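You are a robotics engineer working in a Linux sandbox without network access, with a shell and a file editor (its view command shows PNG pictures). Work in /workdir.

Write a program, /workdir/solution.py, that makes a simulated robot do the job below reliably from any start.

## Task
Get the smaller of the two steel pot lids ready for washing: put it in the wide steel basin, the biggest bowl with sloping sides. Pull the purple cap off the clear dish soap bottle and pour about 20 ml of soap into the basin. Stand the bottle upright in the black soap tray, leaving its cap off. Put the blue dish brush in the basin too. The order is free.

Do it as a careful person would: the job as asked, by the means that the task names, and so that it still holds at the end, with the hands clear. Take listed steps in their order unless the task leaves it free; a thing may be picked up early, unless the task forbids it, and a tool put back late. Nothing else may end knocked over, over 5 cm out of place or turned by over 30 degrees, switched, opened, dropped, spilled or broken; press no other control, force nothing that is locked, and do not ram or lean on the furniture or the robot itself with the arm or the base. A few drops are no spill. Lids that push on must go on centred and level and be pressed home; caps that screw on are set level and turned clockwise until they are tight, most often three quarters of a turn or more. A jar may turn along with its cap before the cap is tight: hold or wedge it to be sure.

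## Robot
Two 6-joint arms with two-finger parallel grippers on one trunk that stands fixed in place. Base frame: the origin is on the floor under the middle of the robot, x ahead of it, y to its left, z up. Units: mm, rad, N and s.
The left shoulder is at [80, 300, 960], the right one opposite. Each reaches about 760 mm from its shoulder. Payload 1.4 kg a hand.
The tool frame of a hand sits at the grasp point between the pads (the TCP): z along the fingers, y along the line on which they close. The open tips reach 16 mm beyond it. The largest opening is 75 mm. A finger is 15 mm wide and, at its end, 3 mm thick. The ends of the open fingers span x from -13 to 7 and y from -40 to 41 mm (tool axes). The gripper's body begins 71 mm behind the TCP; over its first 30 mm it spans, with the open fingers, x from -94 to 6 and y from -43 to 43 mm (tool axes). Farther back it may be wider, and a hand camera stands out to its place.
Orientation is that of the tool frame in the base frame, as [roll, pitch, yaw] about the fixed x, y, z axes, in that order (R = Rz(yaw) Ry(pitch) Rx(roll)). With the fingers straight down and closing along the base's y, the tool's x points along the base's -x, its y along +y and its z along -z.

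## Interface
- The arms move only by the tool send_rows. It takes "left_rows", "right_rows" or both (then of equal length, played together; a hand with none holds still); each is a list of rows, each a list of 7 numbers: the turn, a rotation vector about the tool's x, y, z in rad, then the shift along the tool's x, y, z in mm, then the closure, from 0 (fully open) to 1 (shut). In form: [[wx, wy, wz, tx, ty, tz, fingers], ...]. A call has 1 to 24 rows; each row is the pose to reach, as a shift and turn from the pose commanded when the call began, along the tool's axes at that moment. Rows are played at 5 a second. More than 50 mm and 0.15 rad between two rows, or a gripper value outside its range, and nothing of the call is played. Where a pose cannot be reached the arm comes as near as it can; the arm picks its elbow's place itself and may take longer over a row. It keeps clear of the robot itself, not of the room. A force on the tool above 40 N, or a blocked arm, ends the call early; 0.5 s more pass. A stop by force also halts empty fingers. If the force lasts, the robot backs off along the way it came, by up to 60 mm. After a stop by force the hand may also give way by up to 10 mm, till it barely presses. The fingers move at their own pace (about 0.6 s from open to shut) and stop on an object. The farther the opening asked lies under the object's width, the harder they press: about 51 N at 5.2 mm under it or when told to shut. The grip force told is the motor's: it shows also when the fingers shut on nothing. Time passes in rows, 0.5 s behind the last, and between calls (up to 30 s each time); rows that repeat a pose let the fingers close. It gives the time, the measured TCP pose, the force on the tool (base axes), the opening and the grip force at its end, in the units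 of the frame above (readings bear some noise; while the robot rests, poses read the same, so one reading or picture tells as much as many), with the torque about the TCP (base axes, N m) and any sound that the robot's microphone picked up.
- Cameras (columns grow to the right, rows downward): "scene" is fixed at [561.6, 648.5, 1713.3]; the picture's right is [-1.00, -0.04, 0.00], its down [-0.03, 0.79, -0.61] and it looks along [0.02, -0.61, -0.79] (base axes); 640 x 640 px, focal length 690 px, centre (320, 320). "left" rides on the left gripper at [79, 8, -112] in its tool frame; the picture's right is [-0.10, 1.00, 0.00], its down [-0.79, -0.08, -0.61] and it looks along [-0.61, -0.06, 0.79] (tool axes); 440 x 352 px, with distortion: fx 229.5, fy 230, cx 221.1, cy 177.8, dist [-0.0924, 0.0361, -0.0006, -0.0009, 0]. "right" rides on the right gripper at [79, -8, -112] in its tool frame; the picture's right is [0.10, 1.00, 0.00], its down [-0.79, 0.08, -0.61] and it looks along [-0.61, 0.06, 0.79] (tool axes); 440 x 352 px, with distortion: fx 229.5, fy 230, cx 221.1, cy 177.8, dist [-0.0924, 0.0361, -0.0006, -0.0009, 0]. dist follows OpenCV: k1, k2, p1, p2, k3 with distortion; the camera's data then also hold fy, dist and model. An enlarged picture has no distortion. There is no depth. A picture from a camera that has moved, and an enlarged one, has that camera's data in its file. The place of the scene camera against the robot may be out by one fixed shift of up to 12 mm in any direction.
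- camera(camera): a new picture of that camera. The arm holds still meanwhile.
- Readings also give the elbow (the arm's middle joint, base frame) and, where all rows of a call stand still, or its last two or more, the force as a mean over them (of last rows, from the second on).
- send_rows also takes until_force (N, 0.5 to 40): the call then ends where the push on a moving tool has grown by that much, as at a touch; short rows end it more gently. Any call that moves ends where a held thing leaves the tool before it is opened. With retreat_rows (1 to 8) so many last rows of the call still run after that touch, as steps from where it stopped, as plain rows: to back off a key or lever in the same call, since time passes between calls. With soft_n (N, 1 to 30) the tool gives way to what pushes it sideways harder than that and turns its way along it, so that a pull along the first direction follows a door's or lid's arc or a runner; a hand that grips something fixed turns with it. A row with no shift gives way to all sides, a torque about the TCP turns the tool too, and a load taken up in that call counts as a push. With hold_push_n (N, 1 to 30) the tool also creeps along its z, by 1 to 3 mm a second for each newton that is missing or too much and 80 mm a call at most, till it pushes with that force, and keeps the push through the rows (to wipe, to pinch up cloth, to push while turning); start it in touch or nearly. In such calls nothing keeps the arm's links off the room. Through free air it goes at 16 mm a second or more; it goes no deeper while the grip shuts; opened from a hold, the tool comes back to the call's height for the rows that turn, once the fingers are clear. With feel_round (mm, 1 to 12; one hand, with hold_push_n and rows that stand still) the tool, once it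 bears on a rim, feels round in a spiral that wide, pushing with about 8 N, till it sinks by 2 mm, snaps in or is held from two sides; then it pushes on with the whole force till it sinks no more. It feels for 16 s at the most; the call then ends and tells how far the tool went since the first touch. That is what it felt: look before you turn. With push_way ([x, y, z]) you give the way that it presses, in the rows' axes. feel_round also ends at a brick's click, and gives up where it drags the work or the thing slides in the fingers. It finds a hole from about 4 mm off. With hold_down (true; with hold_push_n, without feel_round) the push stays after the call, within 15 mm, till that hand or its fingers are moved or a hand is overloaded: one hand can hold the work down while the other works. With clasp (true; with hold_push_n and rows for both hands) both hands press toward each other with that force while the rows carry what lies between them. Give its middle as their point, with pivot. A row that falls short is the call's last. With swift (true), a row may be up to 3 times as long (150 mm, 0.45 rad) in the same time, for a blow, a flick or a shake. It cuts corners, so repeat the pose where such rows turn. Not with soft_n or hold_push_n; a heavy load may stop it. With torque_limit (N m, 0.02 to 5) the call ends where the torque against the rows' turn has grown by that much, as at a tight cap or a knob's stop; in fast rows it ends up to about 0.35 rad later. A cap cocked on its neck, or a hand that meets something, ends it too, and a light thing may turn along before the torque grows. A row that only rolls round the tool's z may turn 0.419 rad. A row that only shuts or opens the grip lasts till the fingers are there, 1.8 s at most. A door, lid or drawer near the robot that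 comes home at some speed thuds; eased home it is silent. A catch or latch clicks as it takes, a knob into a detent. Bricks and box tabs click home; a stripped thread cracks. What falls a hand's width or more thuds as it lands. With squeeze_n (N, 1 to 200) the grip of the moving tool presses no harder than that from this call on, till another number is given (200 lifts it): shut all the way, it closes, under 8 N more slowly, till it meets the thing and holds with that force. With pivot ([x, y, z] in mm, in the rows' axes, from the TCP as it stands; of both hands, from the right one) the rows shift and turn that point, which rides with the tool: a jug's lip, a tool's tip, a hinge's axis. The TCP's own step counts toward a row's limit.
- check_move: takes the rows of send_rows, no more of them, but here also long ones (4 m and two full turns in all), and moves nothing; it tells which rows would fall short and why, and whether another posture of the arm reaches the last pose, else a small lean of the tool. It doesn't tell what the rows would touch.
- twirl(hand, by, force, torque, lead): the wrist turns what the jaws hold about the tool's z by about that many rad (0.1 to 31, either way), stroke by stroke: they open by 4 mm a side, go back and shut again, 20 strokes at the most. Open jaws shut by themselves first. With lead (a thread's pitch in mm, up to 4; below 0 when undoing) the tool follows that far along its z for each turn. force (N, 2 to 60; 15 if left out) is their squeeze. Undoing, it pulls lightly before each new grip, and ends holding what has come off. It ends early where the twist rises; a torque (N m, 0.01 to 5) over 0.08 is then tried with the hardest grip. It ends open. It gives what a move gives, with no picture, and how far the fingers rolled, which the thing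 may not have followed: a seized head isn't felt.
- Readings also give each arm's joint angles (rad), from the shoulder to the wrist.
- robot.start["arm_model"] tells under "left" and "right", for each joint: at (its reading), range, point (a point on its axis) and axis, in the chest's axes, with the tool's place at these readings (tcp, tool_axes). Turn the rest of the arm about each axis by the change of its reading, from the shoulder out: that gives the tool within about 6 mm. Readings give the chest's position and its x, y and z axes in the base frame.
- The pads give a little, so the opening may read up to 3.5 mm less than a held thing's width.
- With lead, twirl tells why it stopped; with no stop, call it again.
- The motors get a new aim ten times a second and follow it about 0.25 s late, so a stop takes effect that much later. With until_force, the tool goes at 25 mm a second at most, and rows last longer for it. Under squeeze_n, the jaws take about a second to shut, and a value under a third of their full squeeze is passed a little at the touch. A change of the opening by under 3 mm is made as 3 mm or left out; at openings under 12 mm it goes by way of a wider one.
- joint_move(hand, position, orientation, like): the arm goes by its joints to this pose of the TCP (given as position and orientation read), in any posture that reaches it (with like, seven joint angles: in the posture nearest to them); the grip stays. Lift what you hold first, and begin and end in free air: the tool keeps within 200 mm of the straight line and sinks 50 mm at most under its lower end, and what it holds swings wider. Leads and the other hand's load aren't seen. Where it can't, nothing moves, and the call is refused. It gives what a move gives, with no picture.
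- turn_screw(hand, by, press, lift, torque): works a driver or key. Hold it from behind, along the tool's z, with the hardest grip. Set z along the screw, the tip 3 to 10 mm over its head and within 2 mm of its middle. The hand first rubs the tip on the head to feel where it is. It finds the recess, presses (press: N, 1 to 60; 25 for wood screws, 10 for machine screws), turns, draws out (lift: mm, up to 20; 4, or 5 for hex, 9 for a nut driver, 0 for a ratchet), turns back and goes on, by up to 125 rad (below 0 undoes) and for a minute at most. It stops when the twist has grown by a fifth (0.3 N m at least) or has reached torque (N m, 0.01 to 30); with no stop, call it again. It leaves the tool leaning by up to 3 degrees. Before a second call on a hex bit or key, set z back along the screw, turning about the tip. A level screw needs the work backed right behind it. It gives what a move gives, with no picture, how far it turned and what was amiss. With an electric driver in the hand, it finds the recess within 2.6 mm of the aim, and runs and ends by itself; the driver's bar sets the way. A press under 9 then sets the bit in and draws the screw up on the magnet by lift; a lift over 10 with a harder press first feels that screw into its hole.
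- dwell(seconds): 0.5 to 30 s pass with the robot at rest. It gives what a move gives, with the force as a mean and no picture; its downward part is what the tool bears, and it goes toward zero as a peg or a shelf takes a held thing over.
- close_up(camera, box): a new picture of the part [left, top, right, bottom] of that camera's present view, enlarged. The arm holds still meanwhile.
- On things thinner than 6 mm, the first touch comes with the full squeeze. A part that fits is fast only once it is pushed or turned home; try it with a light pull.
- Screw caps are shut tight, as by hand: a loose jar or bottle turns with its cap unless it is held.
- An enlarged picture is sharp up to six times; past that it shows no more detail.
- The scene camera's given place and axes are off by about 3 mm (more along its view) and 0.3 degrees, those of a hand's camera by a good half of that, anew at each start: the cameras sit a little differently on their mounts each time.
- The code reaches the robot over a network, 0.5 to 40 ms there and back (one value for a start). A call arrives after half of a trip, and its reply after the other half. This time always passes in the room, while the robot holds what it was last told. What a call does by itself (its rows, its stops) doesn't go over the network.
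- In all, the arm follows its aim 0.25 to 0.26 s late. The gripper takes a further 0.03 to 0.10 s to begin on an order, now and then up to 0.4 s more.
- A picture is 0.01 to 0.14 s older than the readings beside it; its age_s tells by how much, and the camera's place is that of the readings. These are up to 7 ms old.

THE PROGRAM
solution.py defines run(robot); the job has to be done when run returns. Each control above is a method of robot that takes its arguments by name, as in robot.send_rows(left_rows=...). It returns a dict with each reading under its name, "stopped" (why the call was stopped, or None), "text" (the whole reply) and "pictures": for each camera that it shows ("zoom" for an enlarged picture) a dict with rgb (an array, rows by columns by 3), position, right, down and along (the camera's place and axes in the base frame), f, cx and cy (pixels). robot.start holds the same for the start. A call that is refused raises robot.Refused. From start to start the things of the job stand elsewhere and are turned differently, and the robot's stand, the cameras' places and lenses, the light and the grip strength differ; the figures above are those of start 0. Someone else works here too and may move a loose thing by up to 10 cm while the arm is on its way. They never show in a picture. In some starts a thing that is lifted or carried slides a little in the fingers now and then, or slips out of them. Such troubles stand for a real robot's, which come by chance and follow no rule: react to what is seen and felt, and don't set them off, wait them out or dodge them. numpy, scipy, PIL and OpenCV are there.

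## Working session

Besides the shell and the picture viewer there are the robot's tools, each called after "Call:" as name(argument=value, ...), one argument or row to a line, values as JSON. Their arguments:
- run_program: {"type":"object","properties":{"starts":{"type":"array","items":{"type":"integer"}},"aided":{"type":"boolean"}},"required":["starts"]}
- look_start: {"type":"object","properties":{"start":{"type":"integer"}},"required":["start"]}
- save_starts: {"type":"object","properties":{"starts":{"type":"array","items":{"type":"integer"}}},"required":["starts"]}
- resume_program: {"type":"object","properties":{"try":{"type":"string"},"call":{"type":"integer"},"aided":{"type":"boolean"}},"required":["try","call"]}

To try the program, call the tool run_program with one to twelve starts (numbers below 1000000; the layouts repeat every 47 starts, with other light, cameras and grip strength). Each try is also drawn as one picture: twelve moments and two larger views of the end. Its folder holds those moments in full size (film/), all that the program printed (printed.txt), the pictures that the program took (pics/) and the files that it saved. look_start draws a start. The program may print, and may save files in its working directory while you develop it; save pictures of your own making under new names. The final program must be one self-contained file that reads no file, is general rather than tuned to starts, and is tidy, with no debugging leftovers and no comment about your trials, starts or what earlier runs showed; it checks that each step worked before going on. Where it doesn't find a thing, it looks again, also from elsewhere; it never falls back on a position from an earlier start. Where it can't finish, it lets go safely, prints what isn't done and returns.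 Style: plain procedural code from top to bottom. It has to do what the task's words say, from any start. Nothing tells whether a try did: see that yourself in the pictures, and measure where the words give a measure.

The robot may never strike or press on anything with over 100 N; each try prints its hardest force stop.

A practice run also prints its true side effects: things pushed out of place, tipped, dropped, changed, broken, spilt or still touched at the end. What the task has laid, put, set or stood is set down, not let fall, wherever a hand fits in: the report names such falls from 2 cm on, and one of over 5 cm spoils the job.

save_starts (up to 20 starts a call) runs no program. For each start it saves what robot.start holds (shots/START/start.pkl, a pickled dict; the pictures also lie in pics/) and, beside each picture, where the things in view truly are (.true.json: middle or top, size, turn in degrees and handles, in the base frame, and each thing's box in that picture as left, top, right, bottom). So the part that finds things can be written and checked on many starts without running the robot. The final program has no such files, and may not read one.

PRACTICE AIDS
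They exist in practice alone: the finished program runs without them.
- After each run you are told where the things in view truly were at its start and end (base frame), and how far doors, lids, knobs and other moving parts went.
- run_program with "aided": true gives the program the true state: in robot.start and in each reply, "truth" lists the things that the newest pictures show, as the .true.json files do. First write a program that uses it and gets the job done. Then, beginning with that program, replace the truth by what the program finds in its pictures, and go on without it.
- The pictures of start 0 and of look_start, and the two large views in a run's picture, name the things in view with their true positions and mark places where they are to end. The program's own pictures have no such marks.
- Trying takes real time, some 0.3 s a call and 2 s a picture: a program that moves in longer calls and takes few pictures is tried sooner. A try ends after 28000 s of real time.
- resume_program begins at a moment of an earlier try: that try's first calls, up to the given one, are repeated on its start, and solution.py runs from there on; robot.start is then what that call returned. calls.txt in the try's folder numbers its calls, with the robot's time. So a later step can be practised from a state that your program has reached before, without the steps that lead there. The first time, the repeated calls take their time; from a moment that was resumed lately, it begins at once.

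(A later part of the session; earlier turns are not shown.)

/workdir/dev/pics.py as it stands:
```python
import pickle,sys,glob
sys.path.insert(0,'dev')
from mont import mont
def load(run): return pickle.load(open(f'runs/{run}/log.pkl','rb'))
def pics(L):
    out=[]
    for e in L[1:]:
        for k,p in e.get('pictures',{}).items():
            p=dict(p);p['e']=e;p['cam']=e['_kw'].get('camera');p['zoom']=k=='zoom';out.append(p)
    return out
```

```bash
cd /workdir && cat src/e_bottle.py
```

```text
# ---------------------------------------------------------------- the bottle

# The bottle's frame lies in the middle of its cap, with z up and x away from the hand that holds it.
HAND_ON_BOTTLE = pose([-12, 0, -60], aim(0, 72))
HAND_ON_CAP = holding(np.zeros(3), aim(0, 48), np.array([2, 0, 4]))
MOUTH, BOTTLE_BASE = 9 * UP, COUNTER - CAP_HEIGHT
DOSE, ML_PER_MM, ML_PER_DEGREE = 20, 2.1, 3.2


def bottle_turn(bot, cap):
    """The heading of the bottle's long side, from the outline of the soap in it."""
    foot = cap + BOTTLE_BASE * UP
    pic = close_up(bot, "right", foot + 20 * UP, 60)

    def fit(yaw, fill):
        soap = loft([ring(29, 19, 0, 2.7), ring(31.5, 21, 3, 2.7), ring(31.5, 21, fill, 2.7)])
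        return match(pic, turned(soap, spin(yaw)), purple, foot, 25, 1, (0.94, 0.98, 1.02, 1.06), band=4)[1], yaw, fill

    _, yaw, fill = max(fit(yaw, fill) for yaw in range(-90, 90, 15) for fill in (14, 21, 30, 42))
    best = max(fit(yaw + more, fill * factor) for more in (-8, -4, 0, 4, 8) for factor in (0.85, 1, 1.15))
    dbg("turn", best, truth("bottle"))
    return best[1]


def grip_bottle(bot, look, bottle):
    """Grips the bottle under its shoulder with the right hand, homing in on its cap or its neck."""
    bottle = home_in(bot, "right", look, bottle, HAND_ON_BOTTLE, (85, 40))
    reach(bot, "right", reachable("right", bottle @ HAND_ON_BOTTLE, 3), 3, 12)
    return grasp(bot, "right", "bottle", bottle, 37, 66)


def lift_bottle(bot, basin):
    lift(bot, "right", 20 * unit((held(bot, "right")[:3, 3] - basin) * [1, 1, 0]) + [-50, 0, 0], 125)


def stand_up(bot, bottle):
    """Takes a leaning bottle by its cap and stands it on its foot."""
    grip = pose([-4, 0, 0], aim(0, 72))
    bottle = home_in(bot, "right", "cap", pose(bottle[:3, 3], spin(5)), grip, (85, 40))
    reach(bot, "right", reachable("right", bottle @ grip, 3), 3, 12)
    load = grasp(bot, "right", "bottle", bottle, 21, 30)
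    foot = to_base(bottle, BOTTLE_BASE * UP)
    load.home = pose([*(1.3 * foot - 0.3 * bottle[:3, 3])[:2], bottle[2, 3] + 4], spin(5)) @ grip
    set_down(bot, "right", load.home, 25)


def take_capped_bottle(bot):
    """Takes the bottle by two opposite faces, and notes how the hand's view of it differs from the scene camera's."""
    basin, bottle = find(bot, "basin").at, pose(find(bot, "cap").at, spin(5))
    open_to(bot, "right", 75)
    bottle = home_in(bot, "right", "cap", bottle, pose([-79, 0, -56], aim(0, 45)), (100,))
    if bottle[2, 2] < np.cos(np.radians(14)):
        stand_up(bot, bottle)
        raise Trouble("the bottle was leaning")
    yaw = wrap(bottle_turn(bot, bottle[:3, 3]) - 10, 90) + 10
    load = grip_bottle(bot, "cap", pose(bottle[:3, 3], spin(np.clip(yaw, -22, 40))))
    load.allowed = 2  # if the bottle slid any lower, these fingers would bar the way to the cap
    cap = held(bot, "right")[:3, 3]
    seen = best_match(picture(bot, "scene"), CAP + COLLAR, purple, [np.r_[cap[:2], CAP_HEIGHT]], [0], 30, 1.2)
    bot.offset["right"] = (cap - seen.at) * (seen.fit > 0.5)
    dbg("offset", bot.offset["right"], seen.fit)
    lift_bottle(bot, basin)


def keep_open_bottle(bot):
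    """Takes the open bottle up again if it has been set down or has slid out of the fingers."""
    if not holds(bot, "right", "bottle"):
        basin, last = find(bot, "basin").at, bot.taken["right", "bottle"]
        bot.soap.marks = np.full(2, np.nan)
        open_to(bot, "right", 75)
        grip_bottle(bot, "neck", last.home @ np.linalg.inv(last.grip))
        lift_bottle(bot, basin)


def bottle_view(bot, bottle, depth, top, bottom, half_width):
    """The right hand's view of a bottle, laid onto an upright plane through it: heights and log colours."""
    y, z = np.meshgrid(np.arange(-half_width, half_width, 0.5), np.arange(top, bottom, -0.25))
    points = to_base(bottle, np.dstack([np.full(y.shape, depth), y, z]))
    return z[:, 0], sample(close_up(bot, "right", points.mean((0, 1)), 40), points, 0.25)


def flattest(strength, width):
    """The row of an image with the strongest level run of this many columns, and how strong that is."""
    runs = np.median(np.lib.stride_tricks.sliding_window_view(np.nan_to_num(strength), width, axis=1), -1).max(1)
    return runs.argmax(), runs.max()


def collar_height(bot, bottle):
    """Where the dark collar of the bottle's neck is seen in the bottle's frame; NaN if it is not."""
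    z, colour = bottle_view(bot, bottle, -13, 0, -36, 16)
    shade = cv2.blur(colour.mean(-1), (1, 4))
    row, strength = flattest(np.minimum(shade[:-24], shade[24:]) - shade[12:-12], 24)
    dbg("collar", z[row + 12], strength)
    return z[row + 12] if strength > 0.5 else np.nan


def cap_place(bot):
    """A pose for the cap near the counter's edge, where the left hand's way is clear of the basin and the lid."""
    basin, lid = find(bot, "basin").at, find(bot, "lid").at

    def room(at):
        across = spin(bearing("left", at))[:, 1]
        return min(abs((lid - at) @ across) - LID_RADIUS, abs((basin - at) @ across) - RIM_RADIUS - 20, 40)

    spot = max((np.array([basin[0] - 70, basin[1] + aside, COUNTER + 12]) for aside in range(150, 450, 10)), key=room)
    return pose(spot, spin(bearing("left", spot)))


def pull_cap(bot):
    """The left hand pulls the cap off the bottle, which the right hand holds in front of the trunk."""
    place = cap_place(bot)
    if not holds(bot, "right", "bottle"):
        take_capped_bottle(bot)
        move(bot, "right", bringing(bot, "right", [445, -55, 1130], spin(45)))
    reach(bot, "right", bringing(bot, "right", [441, -13, 1048], spin(80)), 6)
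    open_to(bot, "left", 44)
    cap = home_in(bot, "left", "cap", pose(held(bot, "right")[:3, 3], spin(-80)), HAND_ON_CAP, (100, 40))
    reach(bot, "left", cap @ HAND_ON_CAP, 2.5, 12)
    load = grasp(bot, "left", "bottle", cap, 22, 30)
    apart = tool(bot, "left")[2, 3] - tool(bot, "right")[2, 3] + 45
    for _ in range(6):
        if tool(bot, "left")[2, 3] - tool(bot, "right")[2, 3] < apart:
            play(bot, {hand: [[0, 0, 0, *(SIDE[hand] * by * UP @ tool(bot, hand)[:3, :3])] for by in (5, 10, 15)] for hand in SIDE})
            dbg("pull", tool(bot, "left")[2, 3] - tool(bot, "right")[2, 3] - apart + 45, opening(bot, "left"), opening(bot, "right"))
    if tool(bot, "left")[2, 3] - tool(bot, "right")[2, 3] < apart:
        raise Trouble("the cap does not come off")
    load.name, load.home = "cap", reachable("left", place @ load.grip)
    bot.loads["right"].allowed = 6


def put_cap_down(bot):
    if "left" not in bot.loads:
        print("The cap has fallen from the hand.")
        return
    if tool(bot, "left")[1, 3] < 100:
        move(bot, "left", backed(tool(bot, "left"), 60))
        park(bot, "left")
    move(bot, "left", raised(backed(bot.loads["left"].home, 100), 80))
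    set_down(bot, "left", bot.loads["left"].home, 35)


def soap_marks(bot):
    """The heights of the collar and of the soap's level in the frame of the upright bottle; NaN for what is not seen."""
    bottle, broadside = held(bot, "right"), bot.loads["right"].width > 52
    collar = collar_height(bot, bottle)
    z, colour = bottle_view(bot, bottle, 20 if broadside else 30, -122, -165, 26)
    tint = cv2.blur((colour[..., 0] + colour[..., 2]) / 2 - colour[..., 1], (1, 4))
    row, strength = flattest(tint[8:] - tint[:-8], 36)
    dbg("level", z[row + 4], strength)
    return np.array([collar, z[row + 4] if 0.08 < strength < 0.4 else np.nan])  # a stronger edge is print on the label


def pouring(bot, basin, roll, back):
    """The right hand's pose, level and rolled, that holds the bottle's mouth over the basin; back in the hand's heading."""
    yaw = bearing("right", basin) - 12
    in_tool = to_frame(bot.loads["right"].grip, MOUTH)
    for short in range(0, 100, 3):
        mouth = basin + bot.offset["right"] * [1, 1, 0] + spin(yaw) @ [0, -25, 75] - spin(yaw + 12) @ [short, 0, 0]
        if slack("right", holding(mouth, aim(yaw, 90, -105), in_tool)) > 8:
            return holding(mouth + spin(yaw) @ back, aim(yaw, 90, -roll), in_tool)
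    raise Trouble("the basin is beyond the right arm's reach")


def hold_upright(bot, basin):
    """Holds the bottle upright, high beside the basin."""
    yaw = bearing("right", basin) - 12
    place = pouring(bot, basin, 90, [-100, -10, 125])[:3, 3]
    reach(bot, "right", bringing(bot, "right", place, spin(yaw)), 4, 25)


def tip_bottle(bot, basin, more):
    """Holds the bottle tipped over the basin for some seconds, by more degrees than before. Returns the basin's place."""
    soap = bot.soap
    for _ in range(3):
        move(bot, "right", pouring(bot, basin, 60, [-25, -15, 60]), 25)
        reach(bot, "right", pouring(bot, basin, 78, [0, 0, 22]), 5, 15)
        before, basin = basin, check_basin(bot, basin)
        if gap(before, basin) < 12:
            break
    soap.roll += more
    soap.expected = max(min(soap.gave / 2 + ML_PER_DEGREE * more, 2 * (soap.roll - 96.5)), 0)
    play(bot, {"right": [[0, 0, -np.radians(soap.roll - 78) * min(k / 5, 1), 0, 0, 0] for k in range(1, 9)]}, pivot=[-44, 0, 0])
    bot.now = bot.robot.dwell(seconds=6)
    dbg("tipped", soap.roll, float(np.degrees(np.arccos(held(bot, "right")[2, 2]))), truth("bottle", bot))
    move(bot, "right", pouring(bot, basin, 60, [-25, -15, 60]))
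    return basin


def pour(bot):
    """Tips the bottle again and again, until the level in it has fallen by the dose.

    The thick soap runs slowly: a tip gives about half of what the last one gave, and some more for each added degree.
    That sets the next tilt, and stands in for the measure where the level is hidden.
    """
    keep_open_bottle(bot)
    basin, soap = find(bot, "basin").at, bot.soap
    move(bot, "right", raised(tool(bot, "right"), max(1085 - tool(bot, "right")[2, 3], 0)))
    while True:
        hold_upright(bot, basin)
        bot.now = bot.robot.dwell(seconds=12)
        marks = soap_marks(bot)
        slid, fallen = soap.marks - marks
        gave = ML_PER_MM * (fallen - np.fmax(slid, 0))
        soap.gave = soap.expected if np.isnan(gave) else max(gave, 0)
        soap.poured += soap.gave
        dbg("poured", soap.poured, "gave", gave, "expected", soap.expected)
        soap.marks, soap.expected = marks, 0
        if soap.poured > DOSE - 3.25:
            return
        if soap.roll > 112:
            raise Trouble(f"only {soap.poured:.0f} ml of soap come out")
        basin = tip_bottle(bot, basin, np.clip((DOSE - soap.poured - soap.gave / 2) / ML_PER_DEGREE, -3, 5.5))


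def stand_bottle(bot):
    """Stands the bottle on the tray's bare floor, beside the pad."""
    keep_open_bottle(bot)
    move(bot, "right", bringing(bot, "right", [370, -150, 1120], spin(20)))
    tray = find(bot, "tray")
    for _ in range(3):
        goal = bringing(bot, "right", tray.at + bot.offset["right"] - BOTTLE_BASE * UP, spin(tray.yaw + 35))
        reach(bot, "right", raised(goal, 90), 8, 25)
        before, tray = tray, max(spot_tray(picture(bot, "scene")), SimpleNamespace(at=tray.at, yaw=tray.yaw, fit=0.4), key=lambda one: one.fit)
        dbg("tray again", tray.at - before.at, tray.yaw - before.yaw, tray.fit)
        if gap(before.at, tray.at) < 15:
            break
    bot.loads["right"].home = goal
    reach(bot, "right", raised(goal, 50), 4, 20)
    reach(bot, "right", raised(goal, 22), 4, 12)
    lower(bot, "right", goal[2, 3] - 25)
    shift(bot, "right", EASE * UP)
    bottle = held(bot, "right")
    dbg("down", "bottle", truth("bottle", bot))
    open_to(bot, "right", 75)
    move(bot, "right", backed(tool(bot, "right"), 60), 15)
    if gap(sight(bot, "right", "neck", bottle, 35)[:3, 3], bottle[:3, 3]) > 40:
        raise Trouble("the bottle does not stand in its place")
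    park(bot, "right")
```

```bash
cd /workdir && cat src/f_lid.py src/g_brush.py src/h_run.py dev/debug.py dev/mk.sh dev/sum.sh
```

```text
# ---------------------------------------------------------------- the lid

KNOB_IN_HAND = np.array([-8, 0, -1.5])
FINGERTIPS, WRIST = np.array([4, 0, 14]), np.array([-44, 0, -240])
FLATTEST = 58  # with the fingers any flatter on the knob, the hand's camera would touch the counter


def lid_in_basin(basin):
    """The knob's pose in the basin: a little short of the middle, so that the hand's camera stays outside the rim."""
    ahead = spin(bearing("left", basin))
    return pose(np.r_[basin[:2], FLOOR_HEIGHT + 62] - ahead @ [10, 0, 0], ahead @ nod(7))


def facing(knob, basin):
    """The knob's pose, turned to the heading on which the left hand comes to it and keeps off the basin."""
    passing = heading(knob - basin) - np.degrees(np.arcsin(min((RIM_RADIUS + 70) / gap(knob, basin), 1)))
    return pose(knob, spin(min(bearing("left", knob), passing)))


def tips_on_lid(knob):
    """The tool's pose in the knob's frame with the fingertips at the foot of the dome, or as near to it as they reach."""
    for radius in range(60, LID_RADIUS, 2):
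        spot = np.array([-radius, 0, -38])
        if slack("left", knob @ holding(spot, aim(0, FLATTEST + 2), FINGERTIPS)) > 2:
            break
    return holding(spot, aim(0, 45), FINGERTIPS)


def drag_lid(bot, knob):
    """Draws a far lid nearer with the fingertips in the groove round its dome."""
    for back in (50, 15):
        knob = home_in(bot, "left", "lid", knob, raised(tips_on_lid(knob), 30), (back,))
    touch = reachable("left", knob @ tips_on_lid(knob), 2)
    dbg("drag tilt", tilt_of(touch), tips_on_lid(knob)[:3, 3], heading(knob[:3, 0]))
    if tilt_of(touch) > FLATTEST + 6:
        raise Trouble("the lid is beyond the left arm's reach")
    open_to(bot, "left", 0)
    reach(bot, "left", reachable("left", raised(touch, 18), 2), 6, 12)
    lower(bot, "left", touch[2, 3] - 35)
    dbg("touch", tilt_of(tool(bot, "left")), tool(bot, "left")[:3, 3] - touch[:3, 3], truth("lid", bot))
    shift(bot, "left", -18 * UP, 4)
    dbg("press", tilt_of(tool(bot, "left")), tool(bot, "left")[:3, 3] - touch[:3, 3], truth("lid", bot))
    wrist = to_base(tool(bot, "left"), WRIST)  # bowing the wrist keeps the fingertips down and the camera up
    move(bot, "left", holding(wrist, tool(bot, "left")[:3, :3] @ nod(8), WRIST), 5)
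    dbg("bow", tilt_of(tool(bot, "left")), tool(bot, "left")[:3, 3] - touch[:3, 3], truth("lid", bot))
    shift(bot, "left", (700 - knob[0, 3]) * knob[:3, 0], 5)
    dbg("drag", tilt_of(tool(bot, "left")), tool(bot, "left")[:3, 3] - touch[:3, 3], truth("lid", bot))
    shift(bot, "left", 100 * UP + 20 * knob[:3, 0], 15)
    park(bot, "left")


def take_lid(bot, basin):
    """Grips the lid by its knob with the left hand, and lifts it."""
    for _ in range(4):
        open_to(bot, "left", 75)
        seen = find(bot, "lid").at
        knob = facing(home_in(bot, "left", "lid", facing(seen, basin), pose(np.zeros(3), aim(0, 45)), (160,))[:3, 3], basin)
        if slack("left", knob @ holding(np.zeros(3), aim(0, FLATTEST - 4), KNOB_IN_HAND)) > 12:
            break
        drag_lid(bot, knob)
    else:
        raise Trouble("the lid does not come nearer")
    tilt = min(max(tilt_of(reachable("left", knob @ holding(np.zeros(3), aim(0, 45), KNOB_IN_HAND))) + 3,
                   tilt_of(reachable("left", lid_in_basin(basin) @ pose(np.zeros(3), aim(0, 47)))) + 6), FLATTEST)
    grip = holding(np.zeros(3), aim(0, tilt), KNOB_IN_HAND)
    before, knob = knob, home_in(bot, "left", "lid", knob, grip, (110, 70))
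    if gap(knob[:3, 3], before[:3, 3]) > 35:
        raise Trouble("the lid has been moved")
    knob = home_in(bot, "left", "lid", knob, grip, (30, 0))
    reach(bot, "left", reachable("left", knob @ grip, 3), 2.5, 12)
    load, apart = grasp(bot, "left", "lid", knob, 33, 43), (knob[:3, 3] - basin) * [1, 1, 0]
    bot.offset["left"] = np.clip(knob[:3, 3] - seen, -12, 12) * (gap(knob[:3, 3], seen) < 30)
    load.home[:3, 3] += max(RIM_RADIUS + LID_RADIUS + 20 - np.linalg.norm(apart), 0) * unit(apart)  # out from under the rim
    lift(bot, "left", -30 * knob[:3, 0], 125)


def lay_in_basin(bot, basin, laid, above):
    """Sets down what the left hand holds at the pose that laid gives for the basin's place."""
    load = bot.loads["left"]
    for _ in range(3):
        thing = laid(basin)
        level = spin(heading(thing[:3, 0]))
        reach(bot, "left", bringing(bot, "left", thing[:3, 3] + bot.offset["left"] + [-10, 0, 110], level), 7, 25)
        before, basin = basin, check_basin(bot, basin)
        if gap(before, basin) < 8:
            break
    load.home = pose(thing[:3, 3] + bot.offset["left"], thing[:3, :3]) @ load.grip
    set_down(bot, "left", load.home, above)


def lid_is_in(bot, basin):
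    """Whether the scene camera shows the lid's knob in the middle of the basin."""
    knob = np.r_[basin[:2], FLOOR_HEIGHT + 52]
    fit = match(close_up(bot, "scene", knob, 150), KNOB, dark, knob, 30, 1.2, band=4)[1]
    dbg("lid in", fit, truth("lid"))
    return fit > 0.45


def lid_to_basin(bot):
    basin = find(bot, "basin").at
    if not holds(bot, "left", "lid"):
        if ("left", "lid") in bot.taken and lid_is_in(bot, basin):
            return
        take_lid(bot, basin)
    lay_in_basin(bot, basin, lid_in_basin, 18)
    if not lid_is_in(bot, find(bot, "basin").at):
        raise Trouble("the lid is not to be seen in the basin")


# ---------------------------------------------------------------- the brush

BRUSH_IN_HAND = np.array([-8, 0, -4])
BRUSH_PITCH = 25


def brush_in_basin(basin):
    """The head lies on the far side of the lid, and the handle passes the knob and rests on the near rim."""
    yaw = bearing("left", basin)
    return pose(np.r_[basin[:2], FLOOR_HEIGHT + 34] + spin(yaw) @ [43, 28, 0], spin(yaw + 180) @ nod(-BRUSH_PITCH))


def take_brush(bot, seen):
    """Grips the brush by its neck with the right hand, and lifts it."""
    brush = pose(seen.at, spin(seen.yaw))
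    tilt = tilt_of(reachable("right", brush @ pose(GRIP_ON_NECK, aim(0, 43)))) + 2
    open_to(bot, "right", 62)
    grip = holding(GRIP_ON_NECK, aim(0, tilt), BRUSH_IN_HAND)
    brush = home_in(bot, "right", "brush", brush, grip, (130, 75, 35))
    reach(bot, "right", reachable("right", brush @ grip, 3), 3, 12)
    grasp(bot, "right", "brush", brush, 10, 28)
    lift(bot, "right", np.array([-45, -15, 0]), 145)


def pass_brush(bot, basin):
    """The left hand takes the brush over by its handle, so that the head points away from it."""
    over_rim = to_base(raised(brush_in_basin(basin), 28), GRIP_ON_HANDLE)
    tilt = tilt_of(reachable("left", pose(over_rim, aim(bearing("left", basin), 35)))) + BRUSH_PITCH
    grip = holding(np.zeros(3), aim(180, min(tilt, 64)), BRUSH_IN_HAND)
    for place, yaw in (([470, -140, 1015], 45), ([430, -105, 995], 85), ([430, -105, 945], 90)):
        move(bot, "right", bringing(bot, "right", place, spin(yaw)), 25)
    open_to(bot, "left", 65)
    handle = home_in(bot, "left", "handle", held(bot, "right") @ pose(GRIP_ON_HANDLE, np.eye(3)), raised(grip, 15), (110, 65))
    move(bot, "left", backed(handle @ grip, 30), 15)
    reach(bot, "left", handle @ grip, 3, 12)
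    load = grasp(bot, "left", "brush", handle @ pose(-GRIP_ON_HANDLE, np.eye(3)), 19, 28)
    load.home = brush_in_basin(basin) @ load.grip
    open_to(bot, "right", 70)
    park(bot, "right")
    shift(bot, "left", 65 * UP, 20)


def brush_to_basin(bot):
    basin = find(bot, "basin").at
    if not bot.loads:
        seen = find(bot, "brush")
        if gap(seen.at, basin) < RIM_RADIUS:
            return
        take_brush(bot, seen)
    if "right" in bot.loads:
        pass_brush(bot, basin)
    lay_in_basin(bot, basin, brush_in_basin, 28)
    if gap(find(bot, "brush").at, basin) > RIM_RADIUS:
        raise Trouble("the brush is not to be seen in the basin")


# ---------------------------------------------------------------- the job

def attempt(bot, step):
    """Runs a step, and after a mishap takes it up again. Returns whether it worked."""
    for bot.mishaps in range(6):
        try:
            if bot.mishaps:
                recover(bot)
            step(bot)
            return True
        except (Trouble, bot.robot.Refused) as trouble:
            print(f"{step.__name__}: {trouble}")
            dbg("TROUBLE", step.__name__, trouble)
    return False


def let_go(bot):
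    recover(bot)
    for hand in list(bot.loads):
        put_back(bot, hand)
    for hand in SIDE:
        park(bot, hand)


def run(robot):
    bot = SimpleNamespace(robot=robot, now=robot.start, closure={hand: 0.0 for hand in SIDE}, loads={}, taken={},
                          offset={hand: np.zeros(3) for hand in SIDE},
                          soap=SimpleNamespace(marks=np.full(2, np.nan), roll=90, gave=0, expected=0, poured=0))
    bot.first = {hand: tool(bot, hand) for hand in SIDE}
    attempt(bot, let_go)
    uncapped = attempt(bot, pull_cap) and attempt(bot, put_cap_down)
    poured = uncapped and attempt(bot, pour)
    stood = uncapped and attempt(bot, stand_bottle)
    attempt(bot, let_go)
    lid = attempt(bot, lid_to_basin)
    attempt(bot, let_go)
    brush = stood and attempt(bot, brush_to_basin)  # the bottle stood in the way to the brush
    attempt(bot, let_go)
    for done, task in ((uncapped, "take the cap off"), (poured, "pour the soap"), (stood, "stand the bottle in the tray"),
                       (lid, "put the lid in the basin"), (brush, "put the brush in the basin")):
        if not done:
            print("Not done:", task)


# ---- development only: records every call
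import pickle, traceback, time as _time
np.set_printoptions(precision=1, suppress=True, linewidth=200)
LOG = []
class Spy:
    def __init__(s, robot):
        s.r = robot; s.start = robot.start; s.Refused = robot.Refused; s.n = 0; s.now = robot.start
        if len(s.start.get('pictures', {})) < 3:
            s.start = dict(s.start); s.start.update({k: v for k, v in robot.dwell(seconds=0.5).items() if k != 'pictures'})
            s.start['pictures'] = {c: robot.camera(camera=c)['pictures'][c] for c in ('scene', 'left', 'right')}
            s.now = s.start
        LOG.append(dict(s.start, _call='start', _n=0))
    def __getattr__(s, name):
        def call(**kw):
            o = getattr(s.r, name)(**kw); s.n += 1
            if 'left_position' in o: s.now = o
            e = {k: v for k, v in s.now.items() if k not in ('pictures', 'text', 'truth')}
            e.update(o); e.update(_call=name, _kw=kw, _n=s.n, _from=[f.name for f in traceback.extract_stack()[:-1]][-5:])
            LOG.append(e)
            if o.get('stopped'): print('  [%d] STOP %s' % (s.n, o['stopped']))
            return o
        return call
_out = open("dbg.txt", "w")
def dbg(*a): print("[%d]" % (len(LOG) - 1), *[round(float(x), 2) if isinstance(x, (float, np.floating)) else (x["centre"], x.get("yaw"), x.get("tilt")) if isinstance(x, dict) else np.round(x, 2) if isinstance(x, tuple) else x for x in a], file=_out, flush=True)
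def truth(name, bot=None):
    name = {"lid": "small steel lid", "bottle": "dish soap bottle", "brush": "dish brush", "cap": "bottle cap", "basin": "steel basin"}.get(name, name)
    if bot is not None and 'truth' in LOG[0]: bot.robot.camera(camera="scene")
    for e in LOG[::-1]:
        for t in e.get('truth', []):
            if t['name'] == name: return t
_run = run
def run(robot):
    try: _run(Spy(robot))
    except Exception: print("FAILED", [f.name for f in traceback.extract_tb(__import__("sys").exc_info()[2])][2:], repr(__import__("sys").exc_info()[1]), traceback.extract_tb(__import__("sys").exc_info()[2])[-1].line)
    finally: pickle.dump(LOG, open('log.pkl', 'wb'))
#!/bin/sh
# development build with the recorder; extra files may override run()
cd /workdir; cat src/[a-h]_*.py "$@" dev/debug.py > solution.py; python3 -m py_compile solution.py
#!/bin/sh
cd /workdir
for f in runs/$1*/dbg.txt; do echo -n "$(echo $f | sed 's/.*start//;s/.dbg.txt//'): "; grep -h "tipped\|poured" $f | awk '{printf "%s ", ($2=="poured" ? ($3==0?"": $3"("$5")") : "r"$3"/"$NF)}'; grep -h "grasp\|short\|TROUBLE\|OUT OF\|drag tilt" $f | awk '{printf "%s%s%s ", ($2=="grasp"?"":$2":"),substr($3,1,2),$4}'; echo; done
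```

Call:
run_program(
  starts=[40,41,42,44,45,46,32,33],
  aided=true,
)

```text
start 40: the program ran to its end; ended at 361 s after 223 calls; force stops 0; side effects: none; picture: runs/048_start40/film.png
truly, at the start (base frame, mm): small steel lid middle [657.0, 339.0, 887.0], turned 97.0 degrees; steel basin middle [690.0, 60.0, 905.0], turned -180.0 degrees; dish soap bottle middle [666.0, -118.0, 942.0], turned 0.0 degrees; black soap tray top [670.0, -320.0, 863.0], turned 180.0 degrees; dish brush middle [680.0, -180.0, 880.0], turned 180.0 degrees; soap tray middle [675.0, -319.0, 877.0], turned 180.0 degrees; scouring pad middle [696.0, -329.0, 870.0]; bottle cap middle [666.0, -118.0, 1015.0], turned 0.0 degrees
truly, at the end (base frame, mm): small steel lid middle [687.0, 61.0, 895.0], turned 73.0 degrees; steel basin middle [690.0, 60.0, 905.0], turned 180.0 degrees; dish soap bottle middle [613.0, -323.0, 945.0], turned 29.0 degrees; black soap tray top [670.0, -320.0, 863.0], turned -180.0 degrees; dish brush middle [669.0, 98.0, 933.0], turned -21.0 degrees; soap tray middle [675.0, -320.0, 877.0], turned -180.0 degrees; bottle cap middle [626.0, 474.0, 872.0], turned 171.0 degrees; scouring pad middle [696.0, -329.0, 870.0]
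truly, parts that move: top drawer slides from 0 (shut) to 515 (open) mm: -0 at the start, -0 to -0 on the way, -0 at the end; second drawer slides from 0 (shut) to 515 (open) mm: 0 at the start, 0 to 0 on the way, 0 at the end; kettle switch turns from 0 (shut) to 14 (open) degrees: 0 at the start, 0 to 0 on the way, 0 at the end; right low cupboard door turns from 0 (shut) to 108 (open) degrees: 0 at the start, 0 to 0 on the way, 0 at the end

start 41: the program ran to its end; ended at 363 s after 225 calls; force stops 0; side effects: none; picture: runs/048_start41/film.png
truly, at the start (base frame, mm): small steel lid middle [646.0, 441.0, 887.0], turned 97.0 degrees; steel basin middle [647.0, 173.0, 905.0], turned -177.0 degrees; dish soap bottle middle [609.0, -2.0, 942.0], turned 179.0 degrees; black soap tray top [670.0, -220.0, 863.0], turned 180.0 degrees; dish brush middle [670.0, -80.0, 880.0], turned -180.0 degrees; soap tray middle [675.0, -219.0, 877.0], turned 180.0 degrees; scouring pad middle [696.0, -229.0, 870.0]; kitchen scale tare button middle [614.0, 725.0, 879.0], slid to -0.0 (shut 0.0, open 2.0); bottle cap middle [609.0, -2.0, 1015.0], turned 179.0 degrees
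truly, at the end (base frame, mm): small steel lid middle [658.0, 193.0, 895.0], turned 79.0 degrees; steel basin middle [661.0, 191.0, 905.0], turned -169.0 degrees; dish soap bottle middle [619.0, -226.0, 945.0], turned -151.0 degrees; black soap tray top [670.0, -220.0, 863.0], turned -180.0 degrees; dish brush middle [639.0, 220.0, 934.0], turned -9.0 degrees; bottle cap middle [583.0, 551.0, 872.0], turned 3.0 degrees; soap tray middle [675.0, -219.0, 877.0], turned -180.0 degrees; scouring pad middle [696.0, -229.0, 870.0]
truly, parts that move: kitchen scale tare button slides from 0 (shut) to 2 (open) mm: -0 at the start, -0 to -0 on the way, -0 at the end; top drawer slides from 0 (shut) to 515 (open) mm: -0 at the start, -0 to -0 on the way, -0 at the end; right low cupboard door turns from 0 (shut) to 108 (open) degrees: 0 at the start, 0 to 0 on the way, 0 at the end; kettle switch turns from 0 (shut) to 14 (open) degrees: 0 at the start, 0 to 0 on the way, 0 at the end; second drawer slides from 0 (shut) to 515 (open) mm: 0 at the start, 0 to 0 on the way, 0 at the end

start 42: the program ran to its end; ended at 358 s after 223 calls; force stops 0; side effects: none; picture: runs/048_start42/film.png
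truly, at the start (base frame, mm): small steel lid middle [667.0, 343.0, 887.0], turned 53.0 degrees; steel basin middle [690.0, 60.0, 905.0], turned -180.0 degrees; dish soap bottle middle [650.0, -120.0, 942.0], turned 180.0 degrees; black soap tray top [670.0, -320.0, 863.0], turned 180.0 degrees; dish brush middle [670.0, -180.0, 880.0], turned -180.0 degrees; soap tray middle [675.0, -319.0, 877.0], turned 180.0 degrees; scouring pad middle [696.0, -329.0, 870.0]; bottle cap middle [650.0, -120.0, 1015.0], turned 180.0 degrees; kitchen scale tare button middle [614.0, 625.0, 879.0], slid to -0.0 (shut 0.0, open 2.0)
truly, at the end (base frame, mm): small steel lid middle [687.0, 63.0, 895.0], turned 29.0 degrees; steel basin middle [690.0, 60.0, 905.0], turned -180.0 degrees; dish soap bottle middle [615.0, -361.0, 945.0], turned -161.0 degrees; black soap tray top [670.0, -320.0, 863.0], turned -180.0 degrees; dish brush middle [667.0, 103.0, 933.0], turned -20.0 degrees; bottle cap middle [638.0, 469.0, 872.0], turned -10.0 degrees; soap tray middle [675.0, -319.0, 877.0], turned -180.0 degrees; scouring pad middle [696.0, -329.0, 870.0]; kitchen scale tare button middle [614.0, 625.0, 879.0], slid to -0.0 (shut 0.0, open 2.0)
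truly, parts that move: kitchen scale tare button slides from 0 (shut) to 2 (open) mm: -0 at the start, -0 to -0 on the way, -0 at the end; top drawer slides from 0 (shut) to 515 (open) mm: -0 at the start, -0 to -0 on the way, -0 at the end; second drawer slides from 0 (shut) to 515 (open) mm: 0 at the start, 0 to 0 on the way, 0 at the end; kettle switch turns from 0 (shut) to 14 (open) degrees: 0 at the start, 0 to 0 on the way, 0 at the end; right low cupboard door turns from 0 (shut) to 108 (open) degrees: 0 at the start, 0 to 0 on the way, 0 at the end

start 44: the program ran to its end; ended at 404 s after 255 calls; force stops 0; side effects: none; picture: runs/048_start44/film.png
truly, at the start (base frame, mm): small steel lid middle [650.0, 430.0, 887.0], turned 146.0 degrees; steel basin middle [690.0, 160.0, 905.0], turned -180.0 degrees; dish soap bottle middle [674.0, -14.0, 942.0], turned 16.0 degrees; black soap tray top [670.0, -220.0, 863.0], turned 180.0 degrees; dish brush middle [670.0, -80.0, 880.0], turned -180.0 degrees; soap tray middle [675.0, -219.0, 877.0], turned 180.0 degrees; scouring pad middle [696.0, -229.0, 870.0]; kitchen scale tare button middle [614.0, 725.0, 879.0], slid to -0.0 (shut 0.0, open 2.0); bottle cap middle [674.0, -14.0, 1015.0], turned 16.0 degrees
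truly, at the end (base frame, mm): small steel lid middle [684.0, 160.0, 895.0], turned 118.0 degrees; steel basin middle [688.0, 159.0, 905.0], turned 177.0 degrees; dish soap bottle middle [613.0, -236.0, 945.0], turned 39.0 degrees; black soap tray top [670.0, -220.0, 863.0], turned 180.0 degrees; dish brush middle [662.0, 197.0, 933.0], turned -15.0 degrees; soap tray middle [675.0, -219.0, 877.0], turned 180.0 degrees; scouring pad middle [696.0, -229.0, 870.0]; bottle cap middle [624.0, 569.0, 872.0], turned -169.0 degrees
truly, parts that move: kitchen scale tare button slides from 0 (shut) to 2 (open) mm: -0 at the start, -0 to -0 on the way, -0 at the end; top drawer slides from 0 (shut) to 515 (open) mm: -0 at the start, -0 to -0 on the way, -0 at the end; second drawer slides from 0 (shut) to 515 (open) mm: 0 at the start, 0 to 0 on the way, 0 at the end; right low cupboard door turns from 0 (shut) to 108 (open) degrees: 0 at the start, 0 to 0 on the way, 0 at the end; kettle switch turns from 0 (shut) to 14 (open) degrees: 0 at the start, 0 to 0 on the way, 0 at the end
pull_cap: the bottle has slipped

start 45: the program ran to its end; ended at 337 s after 217 calls; force stops 0; side effects: none; picture: runs/048_start45/film.png
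truly, at the start (base frame, mm): small steel lid middle [693.0, 367.0, 887.0], turned -39.0 degrees; steel basin middle [690.0, 110.0, 905.0], turned -180.0 degrees; dish soap bottle middle [649.0, -64.0, 942.0], turned -12.0 degrees; black soap tray top [670.0, -270.0, 863.0], turned 180.0 degrees; dish brush middle [670.0, -130.0, 880.0], turned -180.0 degrees; soap tray middle [675.0, -269.0, 877.0], turned 180.0 degrees; scouring pad middle [696.0, -279.0, 870.0]; kitchen scale tare button middle [614.0, 675.0, 879.0], slid to -0.0 (shut 0.0, open 2.0); bottle cap middle [649.0, -64.0, 1015.0], turned -12.0 degrees; kitchen scale middle [700.0, 730.0, 869.0], turned -90.0 degrees
truly, at the end (base frame, mm): small steel lid middle [669.0, 121.0, 895.0], turned -63.0 degrees; steel basin middle [673.0, 120.0, 905.0], turned 180.0 degrees; dish soap bottle middle [616.0, -299.0, 945.0], turned 31.0 degrees; black soap tray top [670.0, -270.0, 863.0], turned -180.0 degrees; dish brush middle [645.0, 170.0, 934.0], turned -16.0 degrees; soap tray middle [675.0, -270.0, 877.0], turned -180.0 degrees; bottle cap middle [636.0, 479.0, 872.0], turned 171.0 degrees; scouring pad middle [696.0, -279.0, 870.0]
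truly, parts that move: kitchen scale tare button slides from 0 (shut) to 2 (open) mm: -0 at the start, -0 to -0 on the way, -0 at the end; top drawer slides from 0 (shut) to 515 (open) mm: -0 at the start, -0 to -0 on the way, -0 at the end; second drawer slides from 0 (shut) to 515 (open) mm: 0 at the start, 0 to 0 on the way, 0 at the end; kettle switch turns from 0 (shut) to 14 (open) degrees: 0 at the start, 0 to 0 on the way, 0 at the end; right low cupboard door turns from 0 (shut) to 108 (open) degrees: 0 at the start, 0 to 0 on the way, 0 at the end

start 46: the program ran to its end; ended at 384 s after 229 calls; force stops 0; side effects: none; picture: runs/048_start46/film.png
truly, at the start (base frame, mm): small steel lid middle [659.0, 410.0, 887.0], turned 115.0 degrees; steel basin middle [640.0, 110.0, 905.0], turned -180.0 degrees; dish soap bottle middle [600.0, -70.0, 942.0], turned 180.0 degrees; black soap tray top [620.0, -270.0, 863.0], turned 180.0 degrees; dish brush middle [620.0, -130.0, 880.0], turned -180.0 degrees; soap tray middle [625.0, -269.0, 877.0], turned 180.0 degrees; scouring pad middle [646.0, -279.0, 870.0]; kitchen scale tare button middle [564.0, 675.0, 879.0], slid to -0.0 (shut 0.0, open 2.0); bottle cap middle [600.0, -70.0, 1015.0], turned 180.0 degrees; kitchen scale middle [650.0, 730.0, 869.0], turned -90.0 degrees; steel tumbler middle [810.0, -400.0, 911.0], turned 180.0 degrees; top drawer middle [779.0, -145.0, 724.0], slid to -0.0 (shut 0.0, open 515.0)
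truly, at the end (base frame, mm): small steel lid middle [638.0, 112.0, 895.0], turned 85.0 degrees; steel basin middle [641.0, 109.0, 905.0], turned -179.0 degrees; dish soap bottle middle [575.0, -291.0, 945.0], turned -151.0 degrees; black soap tray top [620.0, -270.0, 863.0], turned -180.0 degrees; dish brush middle [619.0, 150.0, 933.0], turned -20.0 degrees; soap tray middle [625.0, -269.0, 877.0], turned -180.0 degrees; bottle cap middle [584.0, 504.0, 872.0], turned -4.0 degrees; scouring pad middle [646.0, -279.0, 870.0]; kitchen scale tare button middle [564.0, 675.0, 879.0], slid to -0.0 (shut 0.0, open 2.0)
truly, parts that move: kitchen scale tare button slides from 0 (shut) to 2 (open) mm: -0 at the start, -0 to -0 on the way, -0 at the end; top drawer slides from 0 (shut) to 515 (open) mm: -0 at the start, -0 to -0 on the way, -0 at the end; second drawer slides from 0 (shut) to 515 (open) mm: 0 at the start, 0 to 0 on the way, 0 at the end; kettle switch turns from 0 (shut) to 14 (open) degrees: 0 at the start, 0 to 0 on the way, 0 at the end

start 32: the program ran to its end; ended at 356 s after 222 calls; force stops 0; side effects: none; picture: runs/048_start32/film.png
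truly, at the start (base frame, mm): small steel lid middle [673.0, 438.0, 887.0], turned 127.0 degrees; steel basin middle [690.0, 160.0, 905.0], turned -180.0 degrees; dish soap bottle middle [650.0, -20.0, 942.0], turned 180.0 degrees; black soap tray top [670.0, -220.0, 863.0], turned 180.0 degrees; dish brush middle [670.0, -80.0, 880.0], turned -180.0 degrees; soap tray middle [675.0, -219.0, 877.0], turned 180.0 degrees; scouring pad middle [696.0, -229.0, 870.0]; kitchen scale tare button middle [614.0, 725.0, 879.0], slid to -0.0 (shut 0.0, open 2.0); bottle cap middle [650.0, -20.0, 1015.0], turned 180.0 degrees
truly, at the end (base frame, mm): small steel lid middle [682.0, 161.0, 895.0], turned 99.0 degrees; steel basin middle [687.0, 162.0, 905.0], turned 179.0 degrees; dish soap bottle middle [628.0, -240.0, 945.0], turned -150.0 degrees; black soap tray top [670.0, -220.0, 863.0], turned -180.0 degrees; dish brush middle [658.0, 205.0, 933.0], turned -10.0 degrees; soap tray middle [675.0, -220.0, 877.0], turned -180.0 degrees; scouring pad middle [699.0, -229.0, 870.0]; bottle cap middle [660.0, 561.0, 872.0], turned 2.0 degrees
truly, parts that move: kitchen scale tare button slides from 0 (shut) to 2 (open) mm: -0 at the start, -0 to -0 on the way, -0 at the end; top drawer slides from 0 (shut) to 515 (open) mm: -0 at the start, -0 to -0 on the way, -0 at the end; second drawer slides from 0 (shut) to 515 (open) mm: 0 at the start, 0 to 0 on the way, 0 at the end; right low cupboard door turns from 0 (shut) to 108 (open) degrees: 0 at the start, 0 to 0 on the way, 0 at the end; kettle switch turns from 0 (shut) to 14 (open) degrees: 0 at the start, 0 to 0 on the way, 0 at the end

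start 33: the program ran to its end; ended at 397 s after 231 calls; force stops 0; side effects: none; picture: runs/048_start33/film.png
truly, at the start (base frame, mm): small steel lid middle [657.0, 422.0, 887.0], turned -110.0 degrees; steel basin middle [690.0, 60.0, 905.0], turned -180.0 degrees; dish soap bottle middle [708.0, -114.0, 942.0], turned -167.0 degrees; black soap tray top [670.0, -320.0, 863.0], turned 180.0 degrees; dish brush middle [670.0, -180.0, 880.0], turned -180.0 degrees; soap tray middle [675.0, -319.0, 877.0], turned 180.0 degrees; kitchen scale tare button middle [614.0, 625.0, 879.0], slid to -0.0 (shut 0.0, open 2.0); scouring pad middle [696.0, -329.0, 870.0]; bottle cap middle [708.0, -114.0, 1015.0], turned -167.0 degrees; kitchen scale middle [700.0, 680.0, 869.0], turned -90.0 degrees
truly, at the end (base frame, mm): small steel lid middle [700.0, 57.0, 895.0], turned -140.0 degrees; steel basin middle [703.0, 55.0, 905.0], turned 178.0 degrees; dish soap bottle middle [645.0, -316.0, 945.0], turned -142.0 degrees; black soap tray top [670.0, -320.0, 863.0], turned 180.0 degrees; dish brush middle [670.0, 108.0, 937.0], turned -17.0 degrees; bottle cap middle [644.0, 274.0, 872.0], turned -20.0 degrees; soap tray middle [675.0, -319.0, 877.0], turned 180.0 degrees; scouring pad middle [709.0, -332.0, 870.0]; kitchen scale tare button middle [614.0, 625.0, 879.0], slid to -0.0 (shut 0.0, open 2.0)
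truly, parts that move: kitchen scale tare button slides from 0 (shut) to 2 (open) mm: -0 at the start, -0 to -0 on the way, -0 at the end; top drawer slides from 0 (shut) to 515 (open) mm: -0 at the start, -0 to -0 on the way, -0 at the end; second drawer slides from 0 (shut) to 515 (open) mm: 0 at the start, 0 to 0 on the way, 0 at the end; right low cupboard door turns from 0 (shut) to 108 (open) degrees: 0 at the start, 0 to 0 on the way, 0 at the end; kettle switch turns from 0 (shut) to 14 (open) degrees: 0 at the start, 0 to 0 on the way, 0 at the end
```

```bash
cd /workdir; dev/sum.sh 048; python3 dev/moved.py 048 'steel basin'; cat dev/moved.py
```

```text
32:  r95.5/98) 9.97(9.97) r97.07/100) 12.6(2.62) r98.98/102) 20.48(7.88) bo41.1 short:le4.42 bo25.5 short:le8.8 li39.2 br15.5 br22.9 
33:  r95.5/94)  r101.0/100) 9.97(9.97) r102.57/100) 13.65(3.68) r103.98/102) 22.05(8.4) bo41.2 bo25.5 li38.9 br16.0 br21.0 
40:  r95.5/93) 1.05(1.05) r101.0/98) 4.73(3.68) r105.2/102) 20.48(15.75) bo41.4 bo25.4 short:ri4.14 li39.4 br15.7 br23.8 
41:  r95.5/94) 0.53(0.53) r101.0/99) 6.3(5.78) r104.38/102) 17.85(11.55) bo40.8 bo25.2 li39.3 br15.3 br23.4 
42:  r95.5/96) 0.53(0.53) r101.0/101) 14.7(14.18) r100.44/100) 20.0(nan) bo41.1 short:le4.44 bo25.3 short:ri6.09 li39.6 br15.4 br23.1 
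44:  r95.5/97) 4.73(4.73) r99.54/101) 14.7(9.97) r99.63/101) 18.9(4.2) bo41.8 TROUBLE:puthe bo41.8 bo25.5 li39.7 br15.9 br23.5 
45:  r95.5/96) 2.1(2.1) r100.77/101) 18.38(16.28) bo41.9 short:le2.81 bo25.7 li39.1 br15.5 br23.2 
46:  r95.5/94)  r101.0/99) 6.3(6.3) r104.3/102) 16.27(9.97) r103.9/102) 16.8(0.53) bo41.3 bo25.5 short:ri4.46 li39.5 br15.3 br22.9 
runs/048_start32
  217 lay_in_basin/set_down/open_to [-3.  2.  0.] tilt 0 L-basin [-70.  45. 944.] tilt 42 w 47.7
runs/048_start33
  168 lower/shift/move [ 4. -2.  0.] tilt 0 L-basin [  7.   5. 923.] tilt 56 w 38.6
  169 lower/shift/move [ 3. -1.  0.] tilt 0 L-basin [  2.   7. 917.] tilt 57 w 38.6
  170 lower/shift/move [ 3. -1.  0.] tilt 0 L-basin [  2.   8. 916.] tilt 58 w 38.6
  171 lower/shift/move [ 3. -1.  0.] tilt 0 L-basin [  2.   8. 918.] tilt 59 w 38.6
runs/048_start40
runs/048_start41
  179 home_in/reach/move [10. 11.  0.] tilt 0 L-basin [-304.  147. 1029.] tilt 39 w 65.1
  181 take_brush/reach/move [5. 7. 0.] tilt 0 L-basin [-314.  136. 1029.] tilt 39 w 65.1
runs/048_start42
runs/048_start44
  53 take_capped_bottle/grip_bottle/grasp [ 0. -4.  0.] tilt 0 L-basin [-343.  160. 1030.] tilt 40 w 75.1
  250 lay_in_basin/set_down/open_to [-2.  3.  0.] tilt 0 L-basin [-85.  46. 942.] tilt 35 w 49.6
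runs/048_start45
  151 set_down/reach/move [-6.  3.  0.] tilt 0 L-basin [-20.  14. 929.] tilt 48 w 39.1
  152 lower/shift/move [-3.  1.  0.] tilt 0 L-basin [-15.  12. 921.] tilt 48 w 39.1
  154 lower/shift/move [-6.  3.  0.] tilt 0 L-basin [-13.  11. 908.] tilt 48 w 39.1
  212 lay_in_basin/set_down/open_to [-2.  3.  0.] tilt 0 L-basin [-77.  62. 937.] tilt 37 w 49.3
runs/048_start46
import sys,glob;sys.path.insert(0,'dev')
from pics import *
import numpy as np
exec(open('src/a_head.py').read())
np.set_printoptions(precision=0,suppress=True,linewidth=200)
name=sys.argv[2] if len(sys.argv)>2 else 'steel basin'
for d in sorted(glob.glob(f'runs/{sys.argv[1]}*')):
    L=load(d[5:]);print(d);last=None
    for e in L:
        for t in e.get('truth',[]):
            if t['name']==name:
                c=np.array(t['centre'])
                if last is not None and np.abs(c-last).max()>=3:
                    R=Rotation.from_euler('xyz',e['left_orientation']).as_matrix()
                    print(' ',e['_n'],'/'.join(e['_from'][-4:-1]),c-last,'tilt',t.get('tilt'),'L-basin',np.array(e['left_position'])-[*last[:2],0],'tilt %.0f'%np.degrees(np.arccos(-R[2,2])),'w',e['left_gripper_width'])
                if last is None or np.abs(c-last).max()>=3: last=c
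```

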